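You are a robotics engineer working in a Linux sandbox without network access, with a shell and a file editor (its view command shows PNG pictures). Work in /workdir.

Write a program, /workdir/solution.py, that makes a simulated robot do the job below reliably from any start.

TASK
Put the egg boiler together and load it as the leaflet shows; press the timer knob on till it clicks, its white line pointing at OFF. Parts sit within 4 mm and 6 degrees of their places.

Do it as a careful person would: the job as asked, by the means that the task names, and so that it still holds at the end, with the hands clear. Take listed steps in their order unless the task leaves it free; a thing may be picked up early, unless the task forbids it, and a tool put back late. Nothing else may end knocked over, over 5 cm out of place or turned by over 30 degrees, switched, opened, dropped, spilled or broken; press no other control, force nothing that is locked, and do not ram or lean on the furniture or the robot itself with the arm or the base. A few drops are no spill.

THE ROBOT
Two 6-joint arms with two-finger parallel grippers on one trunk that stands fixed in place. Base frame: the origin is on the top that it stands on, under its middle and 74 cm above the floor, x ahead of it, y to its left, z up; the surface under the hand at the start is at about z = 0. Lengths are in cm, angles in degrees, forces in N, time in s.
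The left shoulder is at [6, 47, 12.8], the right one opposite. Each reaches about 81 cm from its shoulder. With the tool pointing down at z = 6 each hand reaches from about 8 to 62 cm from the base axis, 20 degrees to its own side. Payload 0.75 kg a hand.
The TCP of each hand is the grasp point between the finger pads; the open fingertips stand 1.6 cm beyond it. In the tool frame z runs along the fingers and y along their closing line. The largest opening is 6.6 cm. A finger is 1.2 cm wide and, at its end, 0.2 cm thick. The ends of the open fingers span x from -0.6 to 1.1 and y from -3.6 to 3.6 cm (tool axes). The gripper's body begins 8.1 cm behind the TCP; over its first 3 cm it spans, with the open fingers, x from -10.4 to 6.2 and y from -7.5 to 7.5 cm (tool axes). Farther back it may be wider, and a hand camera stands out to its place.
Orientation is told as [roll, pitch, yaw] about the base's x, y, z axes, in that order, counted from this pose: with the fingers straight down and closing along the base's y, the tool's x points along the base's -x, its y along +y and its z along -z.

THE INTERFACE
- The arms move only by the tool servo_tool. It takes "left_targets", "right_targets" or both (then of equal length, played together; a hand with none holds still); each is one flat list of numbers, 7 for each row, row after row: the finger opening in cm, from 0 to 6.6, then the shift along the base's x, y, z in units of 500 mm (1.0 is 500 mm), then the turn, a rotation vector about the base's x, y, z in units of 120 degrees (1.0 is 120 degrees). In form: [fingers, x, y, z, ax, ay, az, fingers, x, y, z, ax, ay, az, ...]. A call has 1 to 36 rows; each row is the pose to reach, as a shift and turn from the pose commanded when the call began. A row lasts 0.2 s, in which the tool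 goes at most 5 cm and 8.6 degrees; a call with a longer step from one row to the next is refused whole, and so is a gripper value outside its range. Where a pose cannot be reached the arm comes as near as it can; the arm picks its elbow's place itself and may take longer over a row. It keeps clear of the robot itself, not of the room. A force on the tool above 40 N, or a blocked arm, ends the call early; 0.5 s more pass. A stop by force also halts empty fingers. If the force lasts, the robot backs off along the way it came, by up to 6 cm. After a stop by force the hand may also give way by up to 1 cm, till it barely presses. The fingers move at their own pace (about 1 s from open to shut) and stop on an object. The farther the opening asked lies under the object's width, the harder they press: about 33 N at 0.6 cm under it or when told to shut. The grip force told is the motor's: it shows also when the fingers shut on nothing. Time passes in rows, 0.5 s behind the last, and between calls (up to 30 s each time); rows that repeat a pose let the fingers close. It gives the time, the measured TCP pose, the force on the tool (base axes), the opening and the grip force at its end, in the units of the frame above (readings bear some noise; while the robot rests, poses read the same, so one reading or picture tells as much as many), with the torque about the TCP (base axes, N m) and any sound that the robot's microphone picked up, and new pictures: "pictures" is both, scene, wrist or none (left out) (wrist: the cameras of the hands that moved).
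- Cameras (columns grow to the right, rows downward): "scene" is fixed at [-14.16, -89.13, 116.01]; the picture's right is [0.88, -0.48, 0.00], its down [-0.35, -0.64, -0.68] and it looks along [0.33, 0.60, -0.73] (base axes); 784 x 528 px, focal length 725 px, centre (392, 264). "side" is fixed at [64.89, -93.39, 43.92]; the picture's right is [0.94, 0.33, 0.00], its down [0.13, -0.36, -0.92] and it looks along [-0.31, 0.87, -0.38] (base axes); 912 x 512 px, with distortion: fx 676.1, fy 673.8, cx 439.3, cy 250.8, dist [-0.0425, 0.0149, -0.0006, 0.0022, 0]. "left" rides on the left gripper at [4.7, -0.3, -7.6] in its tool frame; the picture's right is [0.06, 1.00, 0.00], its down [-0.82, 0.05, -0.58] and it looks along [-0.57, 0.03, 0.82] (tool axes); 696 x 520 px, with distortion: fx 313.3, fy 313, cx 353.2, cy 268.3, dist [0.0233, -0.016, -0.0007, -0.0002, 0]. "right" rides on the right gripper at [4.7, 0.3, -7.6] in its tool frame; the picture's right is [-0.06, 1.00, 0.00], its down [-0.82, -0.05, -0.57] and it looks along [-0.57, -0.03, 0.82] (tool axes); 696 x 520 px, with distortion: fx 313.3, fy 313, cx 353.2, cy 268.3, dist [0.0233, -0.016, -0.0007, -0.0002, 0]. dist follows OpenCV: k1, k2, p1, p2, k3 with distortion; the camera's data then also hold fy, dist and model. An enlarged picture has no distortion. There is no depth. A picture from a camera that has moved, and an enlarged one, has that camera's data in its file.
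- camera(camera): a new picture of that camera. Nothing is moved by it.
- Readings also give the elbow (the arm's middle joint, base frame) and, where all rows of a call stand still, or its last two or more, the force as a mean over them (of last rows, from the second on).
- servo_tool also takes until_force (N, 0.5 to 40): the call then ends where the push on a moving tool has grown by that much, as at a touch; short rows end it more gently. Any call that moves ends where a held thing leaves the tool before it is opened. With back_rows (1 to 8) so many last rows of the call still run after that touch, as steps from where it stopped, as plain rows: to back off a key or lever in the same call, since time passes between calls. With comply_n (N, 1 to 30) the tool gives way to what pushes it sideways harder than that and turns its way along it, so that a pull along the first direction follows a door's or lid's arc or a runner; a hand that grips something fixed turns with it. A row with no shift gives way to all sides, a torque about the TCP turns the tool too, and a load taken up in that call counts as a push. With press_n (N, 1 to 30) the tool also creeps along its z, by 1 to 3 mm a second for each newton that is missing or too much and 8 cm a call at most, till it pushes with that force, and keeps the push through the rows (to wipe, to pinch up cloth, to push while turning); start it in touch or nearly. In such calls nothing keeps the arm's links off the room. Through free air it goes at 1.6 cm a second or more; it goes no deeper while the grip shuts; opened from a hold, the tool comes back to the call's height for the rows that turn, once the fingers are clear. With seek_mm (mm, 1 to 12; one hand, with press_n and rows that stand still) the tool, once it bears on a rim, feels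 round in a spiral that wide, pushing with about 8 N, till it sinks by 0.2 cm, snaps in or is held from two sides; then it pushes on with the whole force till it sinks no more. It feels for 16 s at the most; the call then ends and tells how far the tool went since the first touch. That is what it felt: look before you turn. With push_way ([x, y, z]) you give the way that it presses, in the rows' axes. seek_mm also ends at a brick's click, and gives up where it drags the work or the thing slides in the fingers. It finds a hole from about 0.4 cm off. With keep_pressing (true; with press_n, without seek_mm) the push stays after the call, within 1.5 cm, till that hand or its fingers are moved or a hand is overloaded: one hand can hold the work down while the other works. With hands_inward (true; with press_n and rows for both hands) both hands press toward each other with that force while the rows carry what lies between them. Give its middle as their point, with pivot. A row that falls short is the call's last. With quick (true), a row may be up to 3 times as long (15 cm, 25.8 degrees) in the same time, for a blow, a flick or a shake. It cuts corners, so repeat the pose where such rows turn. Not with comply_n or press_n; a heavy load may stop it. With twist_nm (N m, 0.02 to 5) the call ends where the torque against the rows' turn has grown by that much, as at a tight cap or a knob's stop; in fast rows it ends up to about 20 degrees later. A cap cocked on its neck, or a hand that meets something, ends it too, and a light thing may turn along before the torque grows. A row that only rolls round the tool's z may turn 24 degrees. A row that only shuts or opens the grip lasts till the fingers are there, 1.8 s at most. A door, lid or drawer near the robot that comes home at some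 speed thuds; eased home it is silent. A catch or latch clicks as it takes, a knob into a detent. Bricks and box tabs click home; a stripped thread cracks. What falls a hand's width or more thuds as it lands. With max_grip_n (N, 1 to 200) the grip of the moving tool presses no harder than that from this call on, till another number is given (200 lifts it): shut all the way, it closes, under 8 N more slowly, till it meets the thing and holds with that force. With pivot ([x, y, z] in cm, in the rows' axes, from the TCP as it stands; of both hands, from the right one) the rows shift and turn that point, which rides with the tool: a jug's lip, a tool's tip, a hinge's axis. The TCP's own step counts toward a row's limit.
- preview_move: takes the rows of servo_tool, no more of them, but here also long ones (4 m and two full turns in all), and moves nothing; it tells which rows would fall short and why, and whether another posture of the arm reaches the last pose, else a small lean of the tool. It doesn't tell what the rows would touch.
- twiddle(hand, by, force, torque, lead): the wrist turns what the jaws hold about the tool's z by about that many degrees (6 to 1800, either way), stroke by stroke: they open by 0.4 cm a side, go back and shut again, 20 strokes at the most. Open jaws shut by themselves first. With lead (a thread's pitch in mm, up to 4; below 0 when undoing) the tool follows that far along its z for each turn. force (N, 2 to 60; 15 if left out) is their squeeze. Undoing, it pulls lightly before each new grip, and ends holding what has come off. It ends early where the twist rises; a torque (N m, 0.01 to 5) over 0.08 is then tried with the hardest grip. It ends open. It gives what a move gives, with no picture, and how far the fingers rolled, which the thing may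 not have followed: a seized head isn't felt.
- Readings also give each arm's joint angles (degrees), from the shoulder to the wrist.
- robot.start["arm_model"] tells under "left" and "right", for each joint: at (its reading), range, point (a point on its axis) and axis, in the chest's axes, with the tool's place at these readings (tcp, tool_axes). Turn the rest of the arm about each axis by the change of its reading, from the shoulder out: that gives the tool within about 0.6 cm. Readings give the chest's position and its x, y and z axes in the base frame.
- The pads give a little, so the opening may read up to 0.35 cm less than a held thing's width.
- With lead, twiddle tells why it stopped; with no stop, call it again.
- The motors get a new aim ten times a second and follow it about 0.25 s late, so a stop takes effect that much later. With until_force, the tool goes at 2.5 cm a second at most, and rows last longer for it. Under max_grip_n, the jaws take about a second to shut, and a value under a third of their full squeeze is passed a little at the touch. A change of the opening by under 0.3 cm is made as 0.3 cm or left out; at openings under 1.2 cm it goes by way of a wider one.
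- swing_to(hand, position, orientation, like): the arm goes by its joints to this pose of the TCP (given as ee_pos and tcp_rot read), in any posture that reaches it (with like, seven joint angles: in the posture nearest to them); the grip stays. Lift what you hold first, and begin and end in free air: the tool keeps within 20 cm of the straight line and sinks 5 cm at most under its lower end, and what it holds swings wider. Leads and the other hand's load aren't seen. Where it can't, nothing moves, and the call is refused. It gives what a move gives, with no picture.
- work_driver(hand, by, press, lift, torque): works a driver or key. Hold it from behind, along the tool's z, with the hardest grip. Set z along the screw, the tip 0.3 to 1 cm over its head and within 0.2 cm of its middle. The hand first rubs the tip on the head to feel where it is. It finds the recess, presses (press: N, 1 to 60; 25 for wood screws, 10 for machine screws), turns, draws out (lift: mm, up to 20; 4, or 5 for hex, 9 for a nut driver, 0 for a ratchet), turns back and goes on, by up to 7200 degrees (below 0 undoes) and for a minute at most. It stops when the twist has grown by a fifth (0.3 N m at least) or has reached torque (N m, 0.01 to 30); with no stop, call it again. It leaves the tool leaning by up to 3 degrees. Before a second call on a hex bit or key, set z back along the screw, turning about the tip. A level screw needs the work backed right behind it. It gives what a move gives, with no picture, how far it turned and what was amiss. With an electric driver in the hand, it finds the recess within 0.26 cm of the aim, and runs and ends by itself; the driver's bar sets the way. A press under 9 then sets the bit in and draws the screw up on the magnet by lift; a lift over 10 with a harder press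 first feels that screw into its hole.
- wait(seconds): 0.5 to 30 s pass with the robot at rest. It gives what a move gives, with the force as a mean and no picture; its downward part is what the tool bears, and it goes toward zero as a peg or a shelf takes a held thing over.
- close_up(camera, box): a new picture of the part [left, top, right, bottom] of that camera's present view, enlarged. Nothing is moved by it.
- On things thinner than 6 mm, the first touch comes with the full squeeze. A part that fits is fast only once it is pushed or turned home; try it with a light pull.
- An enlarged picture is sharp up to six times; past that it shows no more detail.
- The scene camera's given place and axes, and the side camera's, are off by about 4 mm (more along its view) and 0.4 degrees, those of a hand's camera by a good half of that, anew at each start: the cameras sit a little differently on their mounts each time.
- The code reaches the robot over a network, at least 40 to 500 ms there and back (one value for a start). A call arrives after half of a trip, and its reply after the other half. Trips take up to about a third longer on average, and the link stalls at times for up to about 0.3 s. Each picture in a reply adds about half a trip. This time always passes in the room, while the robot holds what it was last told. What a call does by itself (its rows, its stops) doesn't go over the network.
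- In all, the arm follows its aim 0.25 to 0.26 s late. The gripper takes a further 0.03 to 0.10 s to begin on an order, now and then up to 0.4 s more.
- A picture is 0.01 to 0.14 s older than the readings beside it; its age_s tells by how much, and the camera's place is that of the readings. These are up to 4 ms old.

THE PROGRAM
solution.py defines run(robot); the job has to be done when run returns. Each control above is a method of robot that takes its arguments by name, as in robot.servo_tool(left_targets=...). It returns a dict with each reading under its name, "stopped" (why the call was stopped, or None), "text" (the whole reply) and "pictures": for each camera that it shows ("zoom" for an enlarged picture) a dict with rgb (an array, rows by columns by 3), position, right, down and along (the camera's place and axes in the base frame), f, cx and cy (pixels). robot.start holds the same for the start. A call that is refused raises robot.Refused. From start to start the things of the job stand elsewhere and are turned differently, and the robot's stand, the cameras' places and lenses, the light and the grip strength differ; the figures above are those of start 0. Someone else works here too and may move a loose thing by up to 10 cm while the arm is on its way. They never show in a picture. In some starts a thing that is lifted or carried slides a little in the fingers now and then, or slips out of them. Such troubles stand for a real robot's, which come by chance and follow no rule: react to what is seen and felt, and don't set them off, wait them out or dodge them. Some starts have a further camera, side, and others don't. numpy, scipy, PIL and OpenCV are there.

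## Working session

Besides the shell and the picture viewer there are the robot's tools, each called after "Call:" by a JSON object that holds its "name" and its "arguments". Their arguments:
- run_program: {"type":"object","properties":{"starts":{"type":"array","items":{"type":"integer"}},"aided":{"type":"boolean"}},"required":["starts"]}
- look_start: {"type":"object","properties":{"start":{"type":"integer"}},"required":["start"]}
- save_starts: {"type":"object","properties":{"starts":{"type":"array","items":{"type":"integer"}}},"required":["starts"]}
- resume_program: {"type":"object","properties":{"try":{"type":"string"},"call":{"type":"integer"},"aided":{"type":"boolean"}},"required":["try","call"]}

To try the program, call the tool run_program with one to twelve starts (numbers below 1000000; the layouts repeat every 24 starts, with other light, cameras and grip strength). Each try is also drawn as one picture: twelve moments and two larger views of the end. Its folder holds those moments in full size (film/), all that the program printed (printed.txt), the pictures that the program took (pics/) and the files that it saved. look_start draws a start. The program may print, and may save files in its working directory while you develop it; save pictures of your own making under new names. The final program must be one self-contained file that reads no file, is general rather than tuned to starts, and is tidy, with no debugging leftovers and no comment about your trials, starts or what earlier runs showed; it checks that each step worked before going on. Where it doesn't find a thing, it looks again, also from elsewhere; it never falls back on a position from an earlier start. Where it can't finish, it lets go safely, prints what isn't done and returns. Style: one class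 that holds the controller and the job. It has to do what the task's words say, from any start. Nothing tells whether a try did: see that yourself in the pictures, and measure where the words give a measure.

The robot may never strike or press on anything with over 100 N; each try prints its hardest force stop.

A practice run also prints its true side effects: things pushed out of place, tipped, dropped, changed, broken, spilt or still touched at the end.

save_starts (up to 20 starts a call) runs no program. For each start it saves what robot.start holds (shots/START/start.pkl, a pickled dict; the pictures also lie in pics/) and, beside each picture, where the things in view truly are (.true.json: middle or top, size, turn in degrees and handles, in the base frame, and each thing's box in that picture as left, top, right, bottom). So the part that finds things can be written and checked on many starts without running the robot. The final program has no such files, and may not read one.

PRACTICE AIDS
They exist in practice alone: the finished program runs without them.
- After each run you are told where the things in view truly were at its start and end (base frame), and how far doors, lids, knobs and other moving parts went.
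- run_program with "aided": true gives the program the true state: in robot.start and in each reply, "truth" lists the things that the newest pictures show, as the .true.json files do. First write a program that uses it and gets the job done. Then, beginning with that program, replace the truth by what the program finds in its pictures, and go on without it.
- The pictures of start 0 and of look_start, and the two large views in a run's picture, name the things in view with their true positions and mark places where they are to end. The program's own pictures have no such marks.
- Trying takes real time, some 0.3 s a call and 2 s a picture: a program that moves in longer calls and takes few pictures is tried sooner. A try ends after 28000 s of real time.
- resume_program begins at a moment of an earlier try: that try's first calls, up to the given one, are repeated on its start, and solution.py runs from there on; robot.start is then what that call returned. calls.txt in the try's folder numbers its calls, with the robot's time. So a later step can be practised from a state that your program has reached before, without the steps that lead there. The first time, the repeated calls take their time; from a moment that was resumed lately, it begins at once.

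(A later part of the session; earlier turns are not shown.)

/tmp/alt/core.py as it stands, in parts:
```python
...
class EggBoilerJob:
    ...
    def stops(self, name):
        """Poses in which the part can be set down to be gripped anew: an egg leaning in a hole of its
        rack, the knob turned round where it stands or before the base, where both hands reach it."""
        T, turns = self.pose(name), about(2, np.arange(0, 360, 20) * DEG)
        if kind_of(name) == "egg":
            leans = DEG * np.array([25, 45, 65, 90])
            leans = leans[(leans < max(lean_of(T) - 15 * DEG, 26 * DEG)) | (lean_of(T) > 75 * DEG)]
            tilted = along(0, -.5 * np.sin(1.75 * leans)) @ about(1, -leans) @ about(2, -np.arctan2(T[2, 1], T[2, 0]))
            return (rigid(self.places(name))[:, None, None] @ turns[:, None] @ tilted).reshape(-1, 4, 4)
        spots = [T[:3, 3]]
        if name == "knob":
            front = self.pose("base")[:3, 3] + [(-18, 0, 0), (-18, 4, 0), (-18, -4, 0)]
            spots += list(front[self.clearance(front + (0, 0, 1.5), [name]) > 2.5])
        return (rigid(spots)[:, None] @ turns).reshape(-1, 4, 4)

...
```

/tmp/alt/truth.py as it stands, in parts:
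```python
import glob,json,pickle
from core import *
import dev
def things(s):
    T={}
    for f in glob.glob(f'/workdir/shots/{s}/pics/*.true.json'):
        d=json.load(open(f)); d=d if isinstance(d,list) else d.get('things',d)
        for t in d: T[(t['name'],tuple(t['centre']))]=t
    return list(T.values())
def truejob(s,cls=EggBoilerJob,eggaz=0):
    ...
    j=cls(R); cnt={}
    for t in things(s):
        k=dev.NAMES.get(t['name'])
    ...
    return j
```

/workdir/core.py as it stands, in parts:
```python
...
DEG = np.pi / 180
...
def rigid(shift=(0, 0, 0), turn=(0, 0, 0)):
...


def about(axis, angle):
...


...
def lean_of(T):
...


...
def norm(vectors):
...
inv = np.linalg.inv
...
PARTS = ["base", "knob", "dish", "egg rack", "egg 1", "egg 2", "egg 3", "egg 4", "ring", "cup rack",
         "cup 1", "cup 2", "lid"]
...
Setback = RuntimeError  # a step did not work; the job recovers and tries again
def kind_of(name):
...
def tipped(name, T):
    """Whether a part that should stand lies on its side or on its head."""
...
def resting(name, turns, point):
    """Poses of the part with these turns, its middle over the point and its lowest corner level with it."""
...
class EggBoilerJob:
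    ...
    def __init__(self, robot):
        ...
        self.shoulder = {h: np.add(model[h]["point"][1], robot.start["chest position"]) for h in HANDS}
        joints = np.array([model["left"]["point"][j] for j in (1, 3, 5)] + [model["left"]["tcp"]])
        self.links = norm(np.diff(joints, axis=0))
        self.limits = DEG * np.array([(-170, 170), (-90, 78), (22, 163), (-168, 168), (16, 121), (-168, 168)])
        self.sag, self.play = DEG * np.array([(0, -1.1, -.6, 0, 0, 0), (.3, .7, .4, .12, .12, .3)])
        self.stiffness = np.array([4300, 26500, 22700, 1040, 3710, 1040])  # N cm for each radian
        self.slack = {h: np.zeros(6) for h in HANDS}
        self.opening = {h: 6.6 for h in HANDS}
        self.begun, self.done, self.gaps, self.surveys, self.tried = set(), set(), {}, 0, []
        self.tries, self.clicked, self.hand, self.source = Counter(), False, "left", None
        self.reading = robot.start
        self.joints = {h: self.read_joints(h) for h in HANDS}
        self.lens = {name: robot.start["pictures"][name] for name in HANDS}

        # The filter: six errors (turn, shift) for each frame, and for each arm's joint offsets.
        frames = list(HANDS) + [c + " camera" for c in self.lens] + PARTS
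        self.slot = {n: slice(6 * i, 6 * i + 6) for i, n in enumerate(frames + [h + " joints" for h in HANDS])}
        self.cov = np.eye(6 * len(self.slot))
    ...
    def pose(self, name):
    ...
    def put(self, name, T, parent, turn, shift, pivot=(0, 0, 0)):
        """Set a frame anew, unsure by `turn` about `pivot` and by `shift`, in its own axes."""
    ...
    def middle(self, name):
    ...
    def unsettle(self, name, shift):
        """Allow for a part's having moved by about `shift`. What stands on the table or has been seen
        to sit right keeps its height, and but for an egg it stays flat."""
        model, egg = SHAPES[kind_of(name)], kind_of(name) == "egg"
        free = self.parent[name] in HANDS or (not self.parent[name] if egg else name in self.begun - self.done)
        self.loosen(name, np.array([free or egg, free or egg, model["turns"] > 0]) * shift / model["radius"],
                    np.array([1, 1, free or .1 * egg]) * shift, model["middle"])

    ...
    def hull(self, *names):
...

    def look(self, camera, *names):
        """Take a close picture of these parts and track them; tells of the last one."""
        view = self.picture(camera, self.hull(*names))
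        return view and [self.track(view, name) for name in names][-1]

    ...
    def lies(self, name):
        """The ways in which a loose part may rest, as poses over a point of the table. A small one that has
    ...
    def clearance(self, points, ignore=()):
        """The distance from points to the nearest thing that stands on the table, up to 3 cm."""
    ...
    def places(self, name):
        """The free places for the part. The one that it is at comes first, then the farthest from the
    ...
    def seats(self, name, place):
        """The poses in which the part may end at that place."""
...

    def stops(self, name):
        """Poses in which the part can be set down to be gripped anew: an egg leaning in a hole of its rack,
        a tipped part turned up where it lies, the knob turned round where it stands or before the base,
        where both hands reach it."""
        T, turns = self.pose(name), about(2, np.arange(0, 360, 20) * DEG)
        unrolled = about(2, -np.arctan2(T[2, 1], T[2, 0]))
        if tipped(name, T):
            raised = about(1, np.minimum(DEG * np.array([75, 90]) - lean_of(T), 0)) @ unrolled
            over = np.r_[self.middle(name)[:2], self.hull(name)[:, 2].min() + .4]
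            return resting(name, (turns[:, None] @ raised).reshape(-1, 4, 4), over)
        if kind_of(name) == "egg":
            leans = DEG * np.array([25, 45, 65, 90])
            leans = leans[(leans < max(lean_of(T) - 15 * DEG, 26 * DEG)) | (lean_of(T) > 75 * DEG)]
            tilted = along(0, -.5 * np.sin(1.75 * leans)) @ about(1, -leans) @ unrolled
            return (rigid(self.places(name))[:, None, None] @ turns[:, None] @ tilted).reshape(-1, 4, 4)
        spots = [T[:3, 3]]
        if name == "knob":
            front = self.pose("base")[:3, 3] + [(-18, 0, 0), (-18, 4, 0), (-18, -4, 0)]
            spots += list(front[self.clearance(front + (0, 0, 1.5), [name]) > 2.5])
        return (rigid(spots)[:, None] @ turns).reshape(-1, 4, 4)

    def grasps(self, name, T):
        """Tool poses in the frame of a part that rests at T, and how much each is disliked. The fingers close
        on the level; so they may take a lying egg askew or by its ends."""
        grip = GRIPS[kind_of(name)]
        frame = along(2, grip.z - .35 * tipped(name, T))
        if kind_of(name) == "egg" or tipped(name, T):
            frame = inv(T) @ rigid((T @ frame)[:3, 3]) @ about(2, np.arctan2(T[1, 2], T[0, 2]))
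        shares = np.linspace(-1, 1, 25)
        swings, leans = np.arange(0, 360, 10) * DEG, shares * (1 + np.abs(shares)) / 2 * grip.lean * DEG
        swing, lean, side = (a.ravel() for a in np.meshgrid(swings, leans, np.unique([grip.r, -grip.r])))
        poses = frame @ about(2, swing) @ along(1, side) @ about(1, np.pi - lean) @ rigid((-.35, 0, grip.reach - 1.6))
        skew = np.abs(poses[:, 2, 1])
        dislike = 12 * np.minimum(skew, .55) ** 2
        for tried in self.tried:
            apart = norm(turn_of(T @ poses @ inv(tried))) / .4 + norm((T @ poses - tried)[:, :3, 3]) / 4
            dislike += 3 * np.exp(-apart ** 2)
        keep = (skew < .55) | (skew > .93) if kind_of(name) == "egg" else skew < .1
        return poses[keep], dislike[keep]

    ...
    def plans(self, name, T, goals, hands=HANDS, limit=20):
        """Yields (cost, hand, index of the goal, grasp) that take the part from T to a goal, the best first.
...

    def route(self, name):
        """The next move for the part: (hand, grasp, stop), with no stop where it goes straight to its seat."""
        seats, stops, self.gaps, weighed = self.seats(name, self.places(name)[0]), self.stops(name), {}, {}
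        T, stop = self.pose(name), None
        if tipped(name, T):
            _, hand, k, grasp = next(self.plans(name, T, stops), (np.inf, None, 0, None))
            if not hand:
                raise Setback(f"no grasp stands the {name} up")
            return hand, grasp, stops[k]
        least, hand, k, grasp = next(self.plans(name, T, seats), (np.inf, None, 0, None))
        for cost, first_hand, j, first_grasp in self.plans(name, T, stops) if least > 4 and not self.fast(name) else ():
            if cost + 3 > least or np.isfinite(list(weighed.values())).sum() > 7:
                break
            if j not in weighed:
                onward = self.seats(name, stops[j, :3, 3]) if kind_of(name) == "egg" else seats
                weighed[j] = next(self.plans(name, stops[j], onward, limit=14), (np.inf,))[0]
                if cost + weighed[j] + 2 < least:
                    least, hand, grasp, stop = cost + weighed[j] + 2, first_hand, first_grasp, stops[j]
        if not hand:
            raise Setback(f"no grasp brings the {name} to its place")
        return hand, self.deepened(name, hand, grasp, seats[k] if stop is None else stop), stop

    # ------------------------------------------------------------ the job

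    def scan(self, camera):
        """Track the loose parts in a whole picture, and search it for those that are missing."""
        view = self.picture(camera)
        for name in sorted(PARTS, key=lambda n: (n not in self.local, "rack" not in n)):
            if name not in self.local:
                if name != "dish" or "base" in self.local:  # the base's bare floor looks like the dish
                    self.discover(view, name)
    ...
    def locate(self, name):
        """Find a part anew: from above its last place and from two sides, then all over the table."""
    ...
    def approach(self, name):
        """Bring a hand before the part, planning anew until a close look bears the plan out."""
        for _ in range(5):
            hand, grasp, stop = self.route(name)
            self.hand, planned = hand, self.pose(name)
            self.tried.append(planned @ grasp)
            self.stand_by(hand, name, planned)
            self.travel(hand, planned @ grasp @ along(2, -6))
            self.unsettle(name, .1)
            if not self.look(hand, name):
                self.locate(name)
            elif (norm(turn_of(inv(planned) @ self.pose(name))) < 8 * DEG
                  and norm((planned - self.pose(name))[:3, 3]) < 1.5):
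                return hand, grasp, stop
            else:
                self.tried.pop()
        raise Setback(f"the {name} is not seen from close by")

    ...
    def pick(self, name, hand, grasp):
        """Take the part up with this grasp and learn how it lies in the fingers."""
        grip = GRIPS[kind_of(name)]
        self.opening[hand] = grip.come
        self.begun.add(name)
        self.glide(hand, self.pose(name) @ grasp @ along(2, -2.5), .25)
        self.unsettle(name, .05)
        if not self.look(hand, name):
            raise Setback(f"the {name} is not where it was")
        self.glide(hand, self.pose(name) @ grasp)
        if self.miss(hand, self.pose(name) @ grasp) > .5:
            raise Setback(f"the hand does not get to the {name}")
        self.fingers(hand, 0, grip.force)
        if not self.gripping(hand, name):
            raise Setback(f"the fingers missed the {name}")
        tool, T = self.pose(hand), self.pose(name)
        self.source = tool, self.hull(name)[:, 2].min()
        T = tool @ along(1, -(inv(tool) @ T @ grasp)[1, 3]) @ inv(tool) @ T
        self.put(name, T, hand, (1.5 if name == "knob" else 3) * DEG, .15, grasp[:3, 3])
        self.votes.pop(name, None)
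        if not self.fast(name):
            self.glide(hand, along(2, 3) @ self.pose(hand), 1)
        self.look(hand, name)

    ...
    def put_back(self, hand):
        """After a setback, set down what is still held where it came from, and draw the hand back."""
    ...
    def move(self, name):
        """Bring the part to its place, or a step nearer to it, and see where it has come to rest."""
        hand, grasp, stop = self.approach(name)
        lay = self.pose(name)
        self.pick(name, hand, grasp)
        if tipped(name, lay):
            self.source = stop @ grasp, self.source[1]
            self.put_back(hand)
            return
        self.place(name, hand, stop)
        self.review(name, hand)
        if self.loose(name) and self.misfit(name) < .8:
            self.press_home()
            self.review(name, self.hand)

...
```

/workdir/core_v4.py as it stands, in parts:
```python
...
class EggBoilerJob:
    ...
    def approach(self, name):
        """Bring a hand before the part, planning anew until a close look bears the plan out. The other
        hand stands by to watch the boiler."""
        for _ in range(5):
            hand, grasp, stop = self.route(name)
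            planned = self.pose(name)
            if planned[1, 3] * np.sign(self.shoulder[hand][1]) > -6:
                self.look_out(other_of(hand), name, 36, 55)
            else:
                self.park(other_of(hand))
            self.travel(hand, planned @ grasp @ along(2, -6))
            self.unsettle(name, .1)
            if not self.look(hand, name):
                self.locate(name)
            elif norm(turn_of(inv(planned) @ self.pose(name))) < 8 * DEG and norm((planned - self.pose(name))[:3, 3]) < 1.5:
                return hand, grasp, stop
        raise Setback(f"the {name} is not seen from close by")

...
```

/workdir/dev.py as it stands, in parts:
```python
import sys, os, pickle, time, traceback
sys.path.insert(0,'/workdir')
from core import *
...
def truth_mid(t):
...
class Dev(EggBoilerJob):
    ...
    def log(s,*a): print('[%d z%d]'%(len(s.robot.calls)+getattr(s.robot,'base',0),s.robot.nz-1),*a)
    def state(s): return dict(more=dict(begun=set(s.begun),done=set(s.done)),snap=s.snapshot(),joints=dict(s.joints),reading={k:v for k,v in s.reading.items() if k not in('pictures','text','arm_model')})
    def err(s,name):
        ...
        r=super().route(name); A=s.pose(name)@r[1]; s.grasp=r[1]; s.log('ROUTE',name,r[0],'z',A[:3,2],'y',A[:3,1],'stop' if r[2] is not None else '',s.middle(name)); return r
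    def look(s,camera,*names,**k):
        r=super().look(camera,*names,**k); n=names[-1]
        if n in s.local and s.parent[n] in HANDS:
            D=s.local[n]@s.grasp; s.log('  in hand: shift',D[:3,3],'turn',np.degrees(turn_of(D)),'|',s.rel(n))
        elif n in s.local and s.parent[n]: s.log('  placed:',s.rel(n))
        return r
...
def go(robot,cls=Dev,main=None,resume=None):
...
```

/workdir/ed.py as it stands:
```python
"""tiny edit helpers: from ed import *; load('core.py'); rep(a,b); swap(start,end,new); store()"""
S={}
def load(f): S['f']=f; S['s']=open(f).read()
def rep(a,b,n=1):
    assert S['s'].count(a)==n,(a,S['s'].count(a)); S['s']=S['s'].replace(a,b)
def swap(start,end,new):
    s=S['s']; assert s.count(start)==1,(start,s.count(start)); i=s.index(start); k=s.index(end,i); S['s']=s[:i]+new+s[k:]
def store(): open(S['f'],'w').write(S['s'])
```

```bash
cd /workdir; cat > /tmp/e.py <<'E'
import sys; sys.path.insert(0,'/workdir')
from ed import *
load('core.py')
old=open('sol_034.py').read()
def part(a,b): i=old.index(a); return old[i:old.index(b,i)]
swap('    def stops(self, name):','    def grasps(',part('    def stops(self, name):','    def grasps('))
swap('    def route(self, name):','    # ------------------------------------------------------------ the job',part('    def route(self, name):','    # ------------------------------------------------------------ the job')+'''    def righting(self, name):
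        """The next move for a tipped part, as from `route`. It is turned up so far that it drops onto its next
        face, where it lies or where it first stood; failing that it is only brought there."""
        T, self.gaps = self.pose(name), {}
        for spot, turn in ((self.footing(name), 75), (self.begun[name], 75), (self.begun[name], 0)):
            raised = about(1, min(turn * DEG - lean_of(T), 0)) @ about(2, -np.arctan2(T[2, 1], T[2, 0]))
            stops = resting(name, about(2, np.arange(0, 360, 20) * DEG) @ raised, spot + (0, 0, .4))
            for _, hand, k, grasp in self.plans(name, T, stops, limit=10):
                return hand, grasp, stops[k]
        raise Setback(f"no grasp stands the {name} up")

''')
rep('''            hand, grasp, stop = self.route(name)
            self.hand, planned = hand, self.pose(name)
''','''            planned = self.pose(name)
            hand, grasp, stop = self.righting(name) if tipped(name, planned) else self.route(name)
            self.hand = hand
''')
rep('''        self.begun, self.done, self.gaps, self.surveys, self.tried = set(), set(), {}, 0, []
''','''        self.begun = {}  # where each part that has been handled first stood
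        self.done, self.gaps, self.surveys, self.tried = set(), {}, 0, []
''')
rep('name in self.begun - self.done)','name in set(self.begun) - self.done)')
rep('self.begun.add(name)','self.begun.setdefault(name, self.footing(name))')
rep('self.source = tool, self.hull(name)[:, 2].min()','self.source = tool, self.footing(name)[2]')
rep('''    def look(self, camera, *names):''','''    def footing(self, name):
        return np.r_[self.middle(name)[:2], self.hull(name)[:, 2].min()]

    def look(self, camera, *names):''')
rep('self.source = stop @ grasp, self.source[1]','self.source = stop @ inv(self.local[name]), 0')
store()
load('dev.py')
rep("begun=set(s.begun)","begun=dict(s.begun)")
rep("    def look(s,camera","""    def righting(s,name):
        r=super().righting(name); A=s.pose(name)@r[1]; s.grasp=r[1]; s.log('RIGHTING',name,r[0],'lean %.0f'%np.degrees(lean_of(s.pose(name))),'z',A[:3,2],'to',(r[2]@r[1])[:3,2],r[2][:3,3],'from',s.middle(name)); return r
    def look(s,camera""")
store()
E
python3 /tmp/e.py; awk 'length>120' core.py; cat > t8.py <<'E'
# offline: plans that stand a tipped cup / knob up
from truth import *
import time,sys
f=lambda T:round(np.degrees(np.arccos(min(1,-T[2,2]))))
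rng=np.random.default_rng(1)
for s in map(int,sys.argv[2:]):
    name=sys.argv[1]; j=truejob(s)
    if name not in j.local: continue
    if name!='knob':
        for n in PARTS[1:10]: j.put(n,j.seats(n,j.places(n)[0])[0],None,.01,.1); j.done.add(n)
    j.begun[name]=home=j.footing(name); L=j.lies(name); out=[]
    while len(out)<5:
        p=home+(j.pose('base')[:3,3]-home)*rng.uniform(0,1)+rng.normal(0,7,3); p[2]=0
        if j.clearance(p[None]+(0,0,1.5),[name])[0]<(2.9 if name!='knob' else 1.6): continue
        j.put(name,rigid(p)@L[1 if rng.random()<.5 else rng.integers(2,20)],None,.01,.1); o='(%d,%d) %d:'%(*p[:2],np.degrees(lean_of(j.pose(name)))); t=time.time()
        for k in range(4):
            if not tipped(name,j.pose(name)): break
            try: h,G,stop=j.righting(name)
            except RuntimeError: o+=' NONE'; break
            l=np.degrees(lean_of(stop)); o+=' %s%s%d'%(h[0],'H' if norm(stop[:2,3]-home[:2])<2 else '',l)
            l=0 if l<45 else 90 if l<125 else 180
            j.put(name,resting(name,about(2,np.arctan2(stop[1,2],stop[0,2]))@about(1,[l*DEG]),np.r_[stop[:2,3],.7])[0],None,.01,.1)
        out.append(o+' %.0fs'%(time.time()-t))
    print(s,name,home.round(),' | '.join(out),flush=True)
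E
(timeout 550 python3 t8.py "cup 1" 0 1 3 5 7 12 17 20 > /tmp/a.txt & timeout 550 python3 t8.py knob 0 1 3 5 7 12 17 20 >/tmp/b.txt; wait); cat /tmp/a.txt /tmp/b.txt
```

```text
0 cup 1 [44. 21.  1.] (38,14) 89: l14 1s | (38,11) 180: lH180 lH105 lH14 5s | (38,22) 180: l105 l14 0s | (29,11) 89: lH89 lH14 1s | (44,21) 180: l105 l14 0s
1 cup 1 [44. 21.  1.] (34,22) 180: l105 l14 0s | (42,19) 89: l14 0s | (37,16) 89: l14 0s | (43,13) 180: l105 lH89 lH14 2s | (51,-1) 180: NONE 1s
3 cup 1 [43. 20.  1.] (38,11) 89: l14 0s | (41,21) 89: lH14 1s | (33,16) 89: lH89 lH14 1s | (36,11) 180: lH180 lH105 lH14 3s | (42,12) 180: l105 lH89 lH14 2s
5 cup 1 [44. 21.  1.] (51,27) 180: lH180 lH105 lH14 8s | (37,14) 89: lH89 lH14 1s | (38,13) 180: l105 lH89 lH14 2s | (33,20) 89: l14 0s | (33,25) 89: l14 0s
7 cup 1 [44. 26.  1.] (42,21) 89: l14 0s | (42,24) 180: l105 l14 0s | (37,17) 180: lH180 lH105 lH14 5s | (41,28) 180: l105 l14 0s | (40,16) 180: lH180 lH105 lH14 4s
12 cup 1 [42. 17.  1.] (38,14) 89: lH89 lH14 1s | (37,18) 180: l105 lH89 lH14 2s | (29,7) 180: lH180 lH105 lH89 lH14 6s | (24,14) 89: lH89 lH14 1s | (36,17) 89: l14 0s
17 cup 1 [41. 20.  1.] (39,16) 89: l14 0s | (37,11) 180: l105 lH89 lH14 2s | (41,18) 89: lH14 1s | (32,16) 180: l105 lH89 lH14 1s | (32,19) 89: l14 0s
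20 cup 1 [44. 21.  1.] (30,17) 180: l105 l14 1s | (36,18) 180: l105 l14 1s | (40,16) 180: l105 lH89 lH14 1s | (37,12) 89: l14 0s | (45,9) 89: lH89 lH14 1s
0 knob [ 41. -12.   1.] (43,-12) 89: NONE 0s | (47,-25) 89: rH89 rH89 rH89 rH89 4s | (37,9) 180: NONE 2s | (39,-10) 180: rH180 rH105 rH89 rH89 4s | (33,-12) 180: rH180 rH180 rH180 rH180 13s
1 knob [51.  3.  0.] (49,-10) 180: NONE 5s | (49,5) 180: lH180 lH180 lH180 lH180 4s | (49,10) 89: NONE 1s | (48,9) 180: lH180 lH180 lH180 lH180 6s | (51,0) 180: NONE 1s
3 knob [ 39. -18.   1.] (42,-17) 89: rH89 rH14 1s | (22,0) 180: r105 l14 6s | (43,-19) 89: r14 0s | (49,-9) 89: rH89 rH14 1s | (54,-21) 180: rH180 rH105 rH14 7s
5 knob [ 38. -17.   1.] (39,-17) 89: r14 0s | (38,-10) 180: rH180 rH105 rH14 3s | (41,-12) 89: NONE 0s | (44,-20) 89: r14 0s | (38,-20) 180: r105 r14 0s
7 knob [ 40. -10.   1.] (34,14) 89: l14 1s | (36,-5) 89: rH89 lH14 1s | (39,-14) 89: r14 0s | (40,-9) 180: rH105 rH89 rH89 rH89 5s | (35,-11) 89: l14 1s
12 knob [ 51. -17.   1.] (41,-18) 180: r105 r14 1s | (47,-9) 180: rH180 rH105 rH89 rH89 8s | (47,-15) 180: rH180 rH180 rH180 rH180 33s | (45,-6) 89: NONE 0s | (38,-23) 180: r105 r14 0s
17 knob [ 51. -19.   1.] (48,-10) 180: rH180 rH180 rH180 rH180 35s | (17,20) 180: l105 l14 1s | (45,3) 89: NONE 0s | (39,-15) 89: r14 0s | (49,-11) 180: rH180 rH180 rH180 rH180 30s
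20 knob [ 52. -15.   1.] (40,-13) 180: r105 rH89 rH89 rH89 3s | (39,-12) 180: r105 rH89 rH89 rH89 3s | (49,-2) 89: NONE 0s | (47,5) 89: l14 0s | (50,-17) 180: rH180 rH180 rH180 rH180 27s
```

```bash
cd /workdir; cp core.py core_v12.py; cat > /tmp/e.py <<'E'
import sys; sys.path.insert(0,'/workdir')
from ed import *
load('core.py')
swap('''        spots = [T[:3, 3]]
''','    def grasps(','''        spots = [T[:3, 3], *(self.forecourt(name) if name == "knob" else ())]
        return (rigid(spots)[:, None] @ turns).reshape(-1, 4, 4)

''')
rep('''    def stops(self, name):
''','''    def forecourt(self, name):
        """Free spots before the base, where both hands reach a small part."""
        spots = self.pose("base")[:3, 3] + [(-18, 0, 0), (-18, 4, 0), (-18, -4, 0)]
        return spots[self.clearance(spots + (0, 0, 1.5), [name]) > 2.5]

    def stops(self, name):
''')
rep('''its
        rack, the knob turned round where it stands or before the base, where both hands reach it."""''','''its
        rack, the knob turned round where it stands or before the base."""''')
swap('''        face, where it lies or where it first stood''','''            for _, hand, k, grasp in self.plans(name, T, stops, limit=10)''','''        face, where it lies or before the base; failing that it is only brought there."""
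        T, self.gaps, front = self.pose(name), {}, self.forecourt(name)
        for spots, turn in ((self.footing(name)[None], 75), (front, 75), (front, 0)):
            raised = about(1, min(turn * DEG - lean_of(T), 0)) @ about(2, -np.arctan2(T[2, 1], T[2, 0]))
            turns = about(2, np.arange(0, 360, 20) * DEG) @ raised
            stops = resting(name, turns, spots[:, None] + (0, 0, .4)).reshape(-1, 4, 4)
''')
store()
load('t8.py')
rep("'H' if norm(stop[:2,3]-home[:2])<2 else ''","'F' if stop[0,3]<j.pose('base')[0,3]-15 else ''")
store()
E
python3 /tmp/e.py; (timeout 550 python3 t8.py "cup 1" 0 1 3 5 7 12 17 20 > /tmp/a.txt & timeout 550 python3 t8.py knob 0 1 3 5 7 12 17 20 >/tmp/b.txt; wait); cat /tmp/a.txt /tmp/b.txt
```

```text
0 cup 1 [44. 21.  1.] (38,14) 89: l14 0s | (38,11) 180: lF180 lF180 rF105 lF14 49s | (38,22) 180: l105 l14 0s | (29,11) 89: lF89 rF14 2s | (44,21) 180: l105 l14 0s
1 cup 1 [44. 21.  1.] (34,22) 180: l105 l14 0s | (42,19) 89: l14 0s | (37,16) 89: l14 0s | (43,13) 180: l105 lF89 rF14 3s | (51,-1) 180: NONE 2s
3 cup 1 [43. 20.  1.] (38,11) 89: l14 0s | (41,21) 89: l14 1s | (33,16) 89: lF89 rF14 2s | (36,11) 180: lF180 lF180 lF105 lF89 53s | (42,12) 180: l105 lF89 lF14 4s
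5 cup 1 [44. 21.  1.] (51,27) 180: lF180 lF105 lF14 24s | (37,14) 89: lF89 rF14 3s | (38,13) 180: l105 lF89 rF14 3s | (33,20) 89: l14 0s | (33,25) 89: l14 0s
7 cup 1 [44. 26.  1.] (42,21) 89: l14 0s | (42,24) 180: l105 l14 0s | (37,17) 180: lF180 lF180 lF105 lF14 50s | (41,28) 180: l105 l14 0s | (40,16) 180: lF180 lF180 lF105 lF14 48s
12 cup 1 [42. 17.  1.] (38,14) 89: lF89 lF14 3s | (37,18) 180: l105 lF89 rF14 3s | (29,7) 180: lF180 lF180 lF105 lF14 50s | (24,14) 89: lF89 rF14 3s | (36,17) 89: l14 0s
17 cup 1 [41. 20.  1.] (39,16) 89: l14 0s | (37,11) 180: l105 lF89 lF14 4s | (41,18) 89: l14 1s | (32,16) 180: l105 lF89 lF14 3s | (32,19) 89: l14 0s
20 cup 1 [44. 21.  1.] (30,17) 180: l105 l14 1s | (36,18) 180: l105 l14 1s | (40,16) 180: l105 lF89 rF14 3s | (37,12) 89: l14 0s | (45,9) 89: lF89 rF14 1s
0 knob [ 41. -12.   1.] (43,-12) 89: NONE 0s | (47,-25) 89: rF89 rF14 3s | (37,9) 180: lF180 rF105 rF14 9s | (39,-10) 180: rF180 rF105 lF14 6s | (33,-12) 180: rF180 lF105 rF14 21s
1 knob [51.  3.  0.] (49,-10) 180: rF180 rF105 lF14 13s | (49,5) 180: lF180 rF105 rF14 4s | (49,10) 89: lF89 rF14 2s | (48,9) 180: lF180 lF105 rF14 14s | (51,0) 180: NONE 2s
3 knob [ 39. -18.   1.] (42,-17) 89: rF89 lF14 4s | (22,0) 180: rF105 lF14 6s | (43,-19) 89: r14 0s | (49,-9) 89: rF89 lF14 2s | (54,-21) 180: rF180 rF105 rF14 13s
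5 knob [ 38. -17.   1.] (39,-17) 89: r14 0s | (38,-10) 180: rF180 rF105 lF14 6s | (41,-12) 89: NONE 0s | (44,-20) 89: r14 0s | (38,-20) 180: r105 r14 0s
7 knob [ 40. -10.   1.] (34,14) 89: l14 1s | (36,-5) 89: rF89 lF14 2s | (39,-14) 89: r14 0s | (40,-9) 180: r105 rF89 lF14 6s | (35,-11) 89: l14 1s
12 knob [ 51. -17.   1.] (41,-18) 180: r105 r14 1s | (47,-9) 180: rF180 rF105 lF14 20s | (47,-15) 180: rF180 lF105 lF14 23s | (45,-6) 89: NONE 0s | (38,-23) 180: r105 r14 0s
17 knob [ 51. -19.   1.] (48,-10) 180: rF180 rF105 lF89 rF14 22s | (17,20) 180: lF105 lF14 1s | (45,3) 89: NONE 0s | (39,-15) 89: r14 0s | (49,-11) 180: rF180 rF105 lF89 rF14 20s
20 knob [ 52. -15.   1.] (40,-13) 180: r105 rF89 lF14 4s | (39,-12) 180: r105 rF89 lF14 3s | (49,-2) 89: NONE 0s | (47,5) 89: l14 0s | (50,-17) 180: rF180 lF105 rF14 23s
```

```bash
cd /workdir; cat > /tmp/e.py <<'E'
import sys; sys.path.insert(0,'/workdir')
from ed import *
load('core.py')
rep('''        face, where it lies or before the base; failing that it is only brought there."""
        T, self.gaps, front = self.pose(name), {}, self.forecourt(name)
        for spots, turn in ((self.footing(name)[None], 75), (front, 75), (front, 0)):
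''','''        face, where it lies or at a roomier spot; failing that it is only brought there."""
        T, self.gaps = self.pose(name), {}
        roomy = self.forecourt(name) if name == "knob" else self.begun[name][None]
        for spots, turn in ((self.footing(name)[None], 75), (roomy, 75), (roomy, 0)):
''')
store()
E
python3 /tmp/e.py; cat >> dev.py <<'E'

class Tipper(Dev):
    """recovery test: tips a part over on purpose, then lets the job find it and stand it up"""
    NAMES=('knob','cup 1','cup 2')
    def show(s,name,at):
        s.robot.wait(seconds=1.5); s.robot.camera(camera='scene')
        c=[t for t in s.robot.truth or [] if NAMES.get(t['name'])==kind_of(name)]; t=min(c,key=lambda t:norm(truth_mid(t)[:2]-at[:2])) if c else None
        return t and (t['centre'],'tilt',t['tilt'])
    def tip(s,name):
        rng=s.rng; want=rng.choice([95,150]); s.tried=[]
        def route(name):
            T=s.pose(name); s.gaps={}
            spots=s.footing(name)[None] if name!='knob' else s.forecourt(name)
            for lean in np.arange(want,80,-10):
                for h in (.4,2,4,7):
                    turns=about(2,np.arange(0,360,20)*DEG)@about(1,lean*DEG)@about(2,-np.arctan2(T[1,0],T[0,0])*0)
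                    stops=resting(name,turns,spots[:1,None]+(0,0,h)).reshape(-1,4,4)
                    for _,hand,k,grasp in s.plans(name,T,stops,limit=9):
                        s.grasp=grasp; s.log('TIP',name,lean,h); return hand,grasp,stops[k]
            raise Setback('no way to tip')
        s.route=route
        try: hand,grasp,stop=s.approach(name)
        finally: del s.route
        s.pick(name,hand,grasp); s.source=stop@inv(s.local[name]),0; s.put_back(hand)
        s.log('TIPPED',name,s.show(name,stop[:3,3]))
    def assemble(s):
        s.rng=np.random.default_rng(int(os.getcwd().split('start')[-1].split('_')[0]))
        for name in s.NAMES:
            try: s.tip(name)
            except Setback as e: s.log('TIPFAIL',e); s.put_back(s.hand); continue
            s.tried=[]; troubled=True
            for k in range(9):
                try:
                    if troubled: s.put_back(s.hand); s.locate(name); s.log('FOUND',name,'lean %.0f'%np.degrees(lean_of(s.pose(name))),s.middle(name),'true',s.show(name,s.middle(name))); troubled=False
                    if not tipped(name,s.pose(name)):
                        s.approach(name)
                        if not tipped(name,s.pose(name)): break
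                    s.move(name); s.log('MOVED',name,'lean %.0f'%np.degrees(lean_of(s.pose(name))),s.middle(name),'true',s.show(name,s.middle(name)))
                except Setback as e: s.log('SETBACK',e); troubled=True
            s.log('RESULT',name,k,name in s.local and s.show(name,s.middle(name)))
    def place(s,name,hand,stop): s.put_back(hand)
    def review(s,name,hand): pass
    def route(s,name):
        if name=='knob': return super().route(name)
        T=s.pose(name); s.gaps={}; _,hand,k,grasp=next(s.plans(name,T,T[None])); s.grasp=grasp; return hand,grasp,None
E
cat > solution.py <<'E'
import sys; sys.path.insert(0,"/workdir"); import dev
def run(robot): dev.go(robot, dev.Tipper)
E
python3 -c "import dev"
```

```text
(no output)
```

Call:
{"name": "run_program", "arguments": {"starts": [3,7], "aided": true}}

```text
start 3: the program ran to its end; ended at 434 s after 187 calls; force stops 0; side effects: none; picture: runs/035_start3/film.png
truly, at the start (base frame, cm): egg boiler base middle [37.0, 0.0, 3.9], turned -90.0 degrees; water dish middle [25.4, -40.3, 1.6], turned 2.0 degrees; red egg rack middle [28.5, 19.3, 3.4], turned -92.0 degrees; white egg middle [16.8, 35.2, 2.2], turned -90.0 degrees; white egg middle [31.8, 40.1, 4.3], turned -92.0 degrees; white egg middle [24.8, 33.5, 4.3], turned -92.0 degrees; white egg middle [31.6, 33.3, 4.3], turned -92.0 degrees; steam ring middle [48.9, 39.0, 4.1], turned 15.0 degrees; white cup rack middle [27.5, -20.4, 3.1], turned -88.0 degrees; poaching cup middle [42.8, 20.3, 2.2], turned -92.0 degrees; poaching cup middle [49.1, 14.6, 2.2], turned -92.0 degrees; boiler lid middle [43.8, -35.5, 5.0], turned -88.0 degrees; timer knob middle [39.1, -17.7, 1.7], turned 68.0 degrees; green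 drying board middle [37.0, 27.5, 1.2], turned -92.0 degrees; green drying board middle [36.0, -28.3, 0.4], turned -88.0 degrees; egg boiler leaflet middle [66.5, 5.2, 13.3], turned -90.0 degrees
truly, at the end (base frame, cm): egg boiler base middle [37.0, 0.0, 3.9], turned -90.0 degrees; water dish middle [25.4, -40.3, 1.6], turned 2.0 degrees; red egg rack middle [30.0, 19.3, 3.4], turned -91.0 degrees; white egg middle [16.8, 35.2, 2.2], turned -90.0 degrees; white egg middle [31.8, 40.1, 4.3], turned -92.0 degrees; white egg middle [24.8, 33.5, 4.3], turned -92.0 degrees; white egg middle [31.6, 33.3, 4.3], turned -92.0 degrees; steam ring middle [48.9, 39.0, 4.1], turned 15.0 degrees; white cup rack middle [27.5, -20.4, 3.1], turned -88.0 degrees; poaching cup middle [46.5, 21.6, 2.2], turned 104.0 degrees; poaching cup middle [52.5, 12.8, 2.2], turned 68.0 degrees; boiler lid middle [43.8, -35.5, 5.0], turned -88.0 degrees; timer knob middle [21.4, -3.2, 0.9], turned -19.0 degrees; green drying board middle [37.0, 27.5, 1.2], turned -92.0 degrees; red napkin middle [30.8, -57.2, 2.1], its own corners [[31.3, -55.2, 0.1], [40.4, -59.6, 0.2], [37.1, -49.0, 0.1], [20.7, -53.4, 0.1]], 33% lying open
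 2: joint 5 at its end (1 is at the shoulder); short by 1.0 cm and 5.0 degrees)']
[187 z64] travel right [ 26.   -43.01  27.82] q [-73. -41. 113. -24. 114.  62.] miss [25.96 12.28  0.63] 9.9s cpu 0.8
Not in place: knob, dish, egg rack, egg 1, egg 2, egg 3, egg 4, ring, cup rack, cup 1, cup 2, lid.
offsets {'left': array([ 0.85, -0.3 , -0.01, -1.09,  1.23, -0.53]), 'right': array([ 1.41, -0.26, -0.08, -2.73, -1.08, -2.03])}
real 447 s {'servo_tool': 256, 'close_up': 74, 'wait': 18, 'camera': 9}

start 7: the program ran to its end; ended at 578 s after 283 calls; force stops 0; side effects: none; picture: runs/035_start7/film.png
truly, at the start (base frame, cm): egg boiler base middle [40.3, 5.0, 3.9], turned -87.0 degrees; water dish middle [27.4, -31.3, 1.6], turned 17.0 degrees; red egg rack middle [29.3, 24.5, 3.4], turned -90.0 degrees; white egg middle [25.1, 45.4, 4.3], turned -90.0 degrees; white egg middle [31.9, 45.4, 4.3], turned -90.0 degrees; white egg middle [25.1, 38.6, 4.3], turned -90.0 degrees; white egg middle [31.9, 38.6, 4.3], turned -90.0 degrees; steam ring middle [55.2, 41.6, 4.1], turned 35.0 degrees; white cup rack middle [27.1, -14.7, 3.1], turned -88.0 degrees; poaching cup middle [43.5, 26.0, 2.2], turned -90.0 degrees; poaching cup middle [50.4, 22.9, 2.2], turned 92.0 degrees; boiler lid middle [43.2, -30.0, 5.0], turned -88.0 degrees; timer knob middle [40.0, -9.5, 1.7], turned -63.0 degrees; red napkin middle [30.8, -52.2, 2.1], its own corners [[31.3, -50.2, 0.1], [40.4, -54.6, 0.2], [37.1, -44.0, 0.1], [20.7, -48.4, 0.1]], 33% lying open; green drying board middle [35.5, -22.7, 0.4], turned -88.0 degrees; green drying board middle [37.5, 33.0, 1.2], turned -90.0 degrees
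truly, at the end (base frame, cm): egg boiler base middle [40.3, 5.0, 3.9], turned -87.0 degrees; water dish middle [27.4, -31.3, 1.6], turned 17.0 degrees; red egg rack middle [29.3, 24.5, 3.4], turned -90.0 degrees; white egg middle [25.1, 45.4, 4.3], turned -90.0 degrees; white egg middle [31.9, 45.4, 4.3], turned -90.0 degrees; white egg middle [25.1, 38.6, 4.3], turned -90.0 degrees; white egg middle [31.9, 38.6, 4.3], turned -90.0 degrees; steam ring middle [55.2, 41.6, 4.1], turned 35.0 degrees; white cup rack middle [27.1, -14.7, 3.1], turned -88.0 degrees; poaching cup middle [38.3, 22.2, 2.2], turned -150.0 degrees; poaching cup middle [44.9, 18.8, 2.2], turned -85.0 degrees; boiler lid middle [43.2, -30.0, 5.0], turned -88.0 degrees; timer knob middle [22.0, 9.5, 0.9], turned -55.0 degrees; red napkin middle [30.8, -52.2, 2.1], its own corners [[31.3, -50.2, 0.1], [40.4, -54.6, 0.2], [37.1, -44.0, 0.1], [20.7, -48.4, 0.1]], 33% lying open; green drying board middle [37.5, 33.0, 1.2], turned -90.0 degrees; green drying board middle [35.5, -22.7, 0.4], turned -88.0 degrees
1 27.81] q [-11. -18.  96.  -2. 101.   1.] miss [ 0.29 -0.07 -0.51] 6.0s cpu 0.0
[283 z87] travel right [ 26.   -42.99  27.81] q [ 12. -17.  96.   0.  99.  -0.] miss [-0.12 -0.16 -0.29] 3.5s cpu 0.3
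Not in place: knob, dish, egg rack, egg 1, egg 2, egg 3, egg 4, ring, cup rack, cup 1, cup 2, lid.
offsets {'left': array([-0.81,  0.07, -0.  ,  2.15,  0.06, -0.61]), 'right': array([-0.37, -0.12, -0.25, -0.47,  2.18,  0.65])}
real 626 s {'servo_tool': 379, 'close_up': 85, 'wait': 22, 'camera': 13}
```

```bash
cd /workdir; for s in 3 7; do echo == $s; grep -E "TIP|FOUND|RIGHTING|MOVED|SETBACK|RESULT|LOCATE|Error|Trying|Stopping|FOLLOW|fingers \(0" runs/035_start$s/printed.txt | cut -c1-220; done; tail -22 runs/035_start3/printed.txt | cut -c1-330
```

```text
== 3
[52 z35] TIP knob 120 7
[60 z37] fingers (0, 200) 2.69 27.0
[69 z38] TIPPED knob ([21.4, 3.6, 1.4], 'tilt', 90)
[69 z38] LOCATE knob
[77 z42] FOUND knob lean 90 [21.2   3.76  0.98] true ([21.4, 3.6, 1.4], 'tilt', 90)
[77 z42] RIGHTING knob left lean 90 z [ 0. -0. -1.] to [-0. -0. -1.] [21.32 -3.02  1.78] from [21.2   3.76  0.98]
[86 z44] fingers (0, 200) 2.66 26.7
[96 z45] MOVED knob lean 90 [21.49 -3.91  1.93] true ([22.1, -3.7, 1.4], 'tilt', 90)
[96 z45] RIGHTING knob right lean 90 z [-0.11  0.63 -0.77] to [ 0.29 -0.5  -0.81] [21.38 -3.71  1.29] from [21.49 -3.91  1.93]
[104 z47] fingers (0, 200) 2.64 26.9
[114 z48] MOVED knob lean 14 [21.47 -3.97  2.07] true ([21.4, -3.2, 0.9], 'tilt', 0)
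[116 z49] LOCATE knob
[123 z52] RESULT knob 2 ([21.4, -3.2, 0.9], 'tilt', 0)
[123 z52] TIP cup 1 95 0.4
[136 z54] fingers (0, 12) 5.47 11.4
[146 z55] TIPPED cup 1 ([46.5, 21.6, 2.2], 'tilt', 0)
[146 z55] LOCATE cup 1
[151 z57] FOUND cup 1 lean 0 [46.43 21.92  1.78] true ([46.5, 21.6, 2.2], 'tilt', 0)
[155 z58] RESULT cup 1 0 ([46.5, 21.6, 2.2], 'tilt', 0)
[155 z58] TIP cup 2 95 2
[163 z60] fingers (0, 12) 5.47 10.4
[173 z61] TIPPED cup 2 ([52.5, 12.8, 2.2], 'tilt', 0)
[173 z61] LOCATE cup 2
[178 z63] FOUND cup 2 lean 0 [52.56 13.    1.87] true ([52.5, 12.8, 2.2], 'tilt', 0)
[182 z64] RESULT cup 2 0 ([52.5, 12.8, 2.2], 'tilt', 0)
[185 z64] FOLLOW False ['right hand out of reach, approached as far as the arm can: row 2 (row 2: joint 5 at its end (1 is at the shoulder); short by 0.5 cm and 2.0 degrees)']
[186 z64] FOLLOW False ['right hand out of reach, approached as far as the arm can: row 1 (row 1: joint 5 at its end (1 is at the shoulder); short by 0.5 cm and 2.0 degrees)']
[187 z64] FOLLOW False ['right hand out of reach, approached as far as the arm can: row 2 (row 2: joint 5 at its end (1 is at the shoulder); short by 1.0 cm and 5.0 degrees)']
== 7
[46 z29] TIP knob 110 7
[54 z31] fingers (0, 200) 2.64 33.5
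[63 z32] TIPPED knob ([22.5, 8.6, 0.9], 'tilt', 0)
[63 z32] LOCATE knob
[70 z35] FOUND knob lean 179 [22.24  8.7   0.5 ] true ([22.5, 8.6, 0.9], 'tilt', 0)
[70 z35] RIGHTING knob left lean 179 z [ 0.3  -0.39 -0.87] to [ 0.67 -0.24 -0.7 ] [21.41  8.99  1.72] from [22.24  8.7   0.5 ]
[80 z37] fingers (0, 200) 2.68 32.9
[91 z38] MOVED knob lean 104 [22.21  8.84  1.73] true ([22.3, 9.4, 1.4], 'tilt', 90)
[91 z38] RIGHTING knob left lean 104 z [-0.6   0.21 -0.77] to [ 0.1   0.57 -0.81] [22.13  8.41  1.29] from [22.21  8.84  1.73]
[94 z39] RIGHTING knob left lean 82 z [-0.6   0.22 -0.77] to [ 0.1   0.57 -0.81] [22.11  9.25  0.61] from [22.13  9.35  1.54]
[100 z41] fingers (0, 200) 2.64 33.1
[109 z42] MOVED knob lean 7 [22.13  9.32  1.58] true ([22.4, 9.3, 0.9], 'tilt', 180)
[111 z43] LOCATE knob
[114 z45] RIGHTING knob left lean 178 z [ 0.02  0.56 -0.83] to [ 0.61 -0.22 -0.76] [21.5   9.68  1.97] from [22.33  9.38  0.79]
[116 z46] RIGHTING knob left lean 179 z [-0.51 -0.23 -0.83] to [ 0.61 -0.22 -0.76] [21.37  9.66  2.27] from [22.19  9.36  1.04]
[122 z48] fingers (0, 200) 2.64 33.0
[132 z49] MOVED knob lean 104 [22.22  9.4   2.07] true ([22.3, 9.8, 1.4], 'tilt', 90)
[132 z49] RIGHTING knob left lean 104 z [-0.6   0.22 -0.77] to [ 0.1   0.57 -0.81] [22.14  8.97  1.63] from [22.22  9.4   2.07]
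[135 z50] RIGHTING knob left lean 90 z [-0.6   0.22 -0.77] to [ 0.1   0.57 -0.81] [21.86  9.64  0.8 ] from [21.9   9.86  1.42]
[142 z52] fingers (0, 200) 2.64 33.5
[151 z53] MOVED knob lean 15 [21.78  9.74  1.88] true ([22.0, 9.5, 0.9], 'tilt', 0)
[153 z54] LOCATE knob
[160 z57] RESULT knob 4 ([22.0, 9.5, 0.9], 'tilt', 0)
[160 z57] TIP cup 1 130 7
[167 z59] fingers (0, 12) 5.4 9.8
[177 z60] TIPPED cup 1 ([41.4, 25.1, 2.2], 'tilt', 180)
[177 z60] LOCATE cup 1
[182 z62] FOUND cup 1 lean 180 [41.34 25.17  1.61] true ([41.4, 25.1, 2.2], 'tilt', 180)
[182 z62] RIGHTING cup 1 left lean 180 z [ 0.01 -0.56 -0.83] to [ 0.44  0.5  -0.75] [40.3 24.3  4. ] from [41.34 25.17  1.61]
[188 z64] fingers (0, 12) 5.52 10.0
[197 z65] MOVED cup 1 lean 105 [41.43 25.    3.91] true ([38.3, 22.2, 2.2], 'tilt', 0)
[197 z65] RIGHTING cup 1 left lean 105 z [-0.54 -0.45 -0.71] to [-0.47  0.17 -0.87] [42.08 24.76  2.01] from [41.43 25.    3.91]
[199 z66] LOCATE cup 1
[208 z70] fingers (0, 12) 5.44 9.7
[215 z71] MOVED cup 1 lean 1 [38.26 22.15  2.26] true ([38.4, 22.2, 2.2], 'tilt', 0)
[219 z72] RESULT cup 1 2 ([38.4, 22.2, 2.2], 'tilt', 0)
[219 z72] TIP cup 2 130 7
[225 z74] fingers (0, 12) 5.48 10.3
[235 z75] TIPPED cup 2 ([48.5, 21.0, 2.2], 'tilt', 180)
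[235 z75] LOCATE cup 2
[240 z77] FOUND cup 2 lean 180 [48.51 20.94  1.68] true ([48.5, 21.0, 2.2], 'tilt', 180)
[240 z77] RIGHTING cup 2 left lean 180 z [-0.52 -0.23 -0.83] to [ 0.69  0.04 -0.73] [47.24 20.48  4.06] from [48.51 20.94  1.68]
[247 z79] fingers (0, 12) 5.52 9.7
[257 z80] MOVED cup 2 lean 105 [48.39 20.94  3.91] true ([44.8, 18.9, 2.2], 'tilt', 0)
[257 z80] RIGHTING cup 2 left lean 105 z [-0.27 -0.1  -0.96] to [ 0.15 -0.84 -0.53] [48.27 21.62  2.01] from [48.39 20.94  3.91]
[260 z81] LOCATE cup 2
[270 z85] fingers (0, 12) 5.48 9.9
[277 z86] MOVED cup 2 lean 1 [44.83 18.75  2.41] true ([44.9, 18.8, 2.2], 'tilt', 0)
[281 z87] RESULT cup 2 2 ([44.9, 18.8, 2.2], 'tilt', 0)
[168 z61] travel left [47.57 15.53  9.18] q [ -47.   29.  108.  131.   29. -144.] miss [ 0.08  0.16 -0.28] 8.8s cpu 0.0
[169 z61] glide (0.2, 2, 0.6) [1.85 0.18] left [-0.04  0.14 -0.09] [-0.13  0.01  0.48] F [1.4, -2.9, 4.8]
[170 z61] fingers (6.6,) 6.58 0.0
[171 z61] glide (1, 2) [3.78 0.1 ] left [-0.02  0.01 -0.17] [ 0.28  0.15 -0.18] F [7.2, -6.4, -5.4]
[173 z61] TIPPED cup 2 ([52.5, 12.8, 2.2], 'tilt', 0)
[173 z61] LOCATE cup 2
[174 z61] travel left [43.41 19.54 28.29] q [-37.  32.  41.   2. 102.   1.] miss [ 0.06 -0.1   0.19] 8.9s cpu 0.0
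[175 z62] find left 62 cup 2 True [0.85, 0.8, 0.38, 0.37, 0.18, 0.19, 0.28, 0.28] err [ 0.13  0.18 -0.82] tilt 6.5/0
[176 z63] find left 63 cup 2 True [0.9, 0.67] err [ 0.06  0.2  -0.33] tilt 0.3/0
[178 z63] FOUND cup 2 lean 0 [52.56 13.    1.87] true ([52.5, 12.8, 2.2], 'tilt', 0)
[179 z63] travel left [51.85 13.54  9.78] q [-37.  51.  45.   1.  74.   5.] miss [-0.02 -0.06  0.04] 8.7s cpu 0.0
[180 z64] track left 64 cup 2 True [0.84] err [-0.04  0.27 -0.07] tilt 0.9/0
[182 z64] RESULT cup 2 0 ([52.5, 12.8, 2.2], 'tilt', 0)
[183 z64] travel left [26.   42.99 27.82] q [-12. -18.  97.   1.  99.   1.] miss [ 0.31 -0.09 -0.25] 7.7s cpu 0.0
[185 z64] FOLLOW False ['right hand out of reach, approached as far as the arm can: row 2 (row 2: joint 5 at its end (1 is at the shoulder); short by 0.5 cm and 2.0 degrees)']
[186 z64] FOLLOW False ['right hand out of reach, approached as far as the arm can: row 1 (row 1: joint 5 at its end (1 is at the shoulder); short by 0.5 cm and 2.0 degrees)']
[187 z64] FOLLOW False ['right hand out of reach, approached as far as the arm can: row 2 (row 2: joint 5 at its end (1 is at the shoulder); short by 1.0 cm and 5.0 degrees)']
[187 z64] travel right [ 26.   -43.01  27.82] q [-73. -41. 113. -24. 114.  62.] miss [25.96 12.28  0.63] 9.9s cpu 0.8
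Not in place: knob, dish, egg rack, egg 1, egg 2, egg 3, egg 4, ring, cup rack, cup 1, cup 2, lid.
offsets {'left': array([ 0.85, -0.3 , -0.01, -1.09,  1.23, -0.53]), 'right': array([ 1.41, -0.26, -0.08, -2.73, -1.08, -2.03])}
real 447 s {'servo_tool': 256, 'close_up': 74, 'wait': 18, 'camera': 9}
                                                                                                                                                                                                                                                                                                                                          
```

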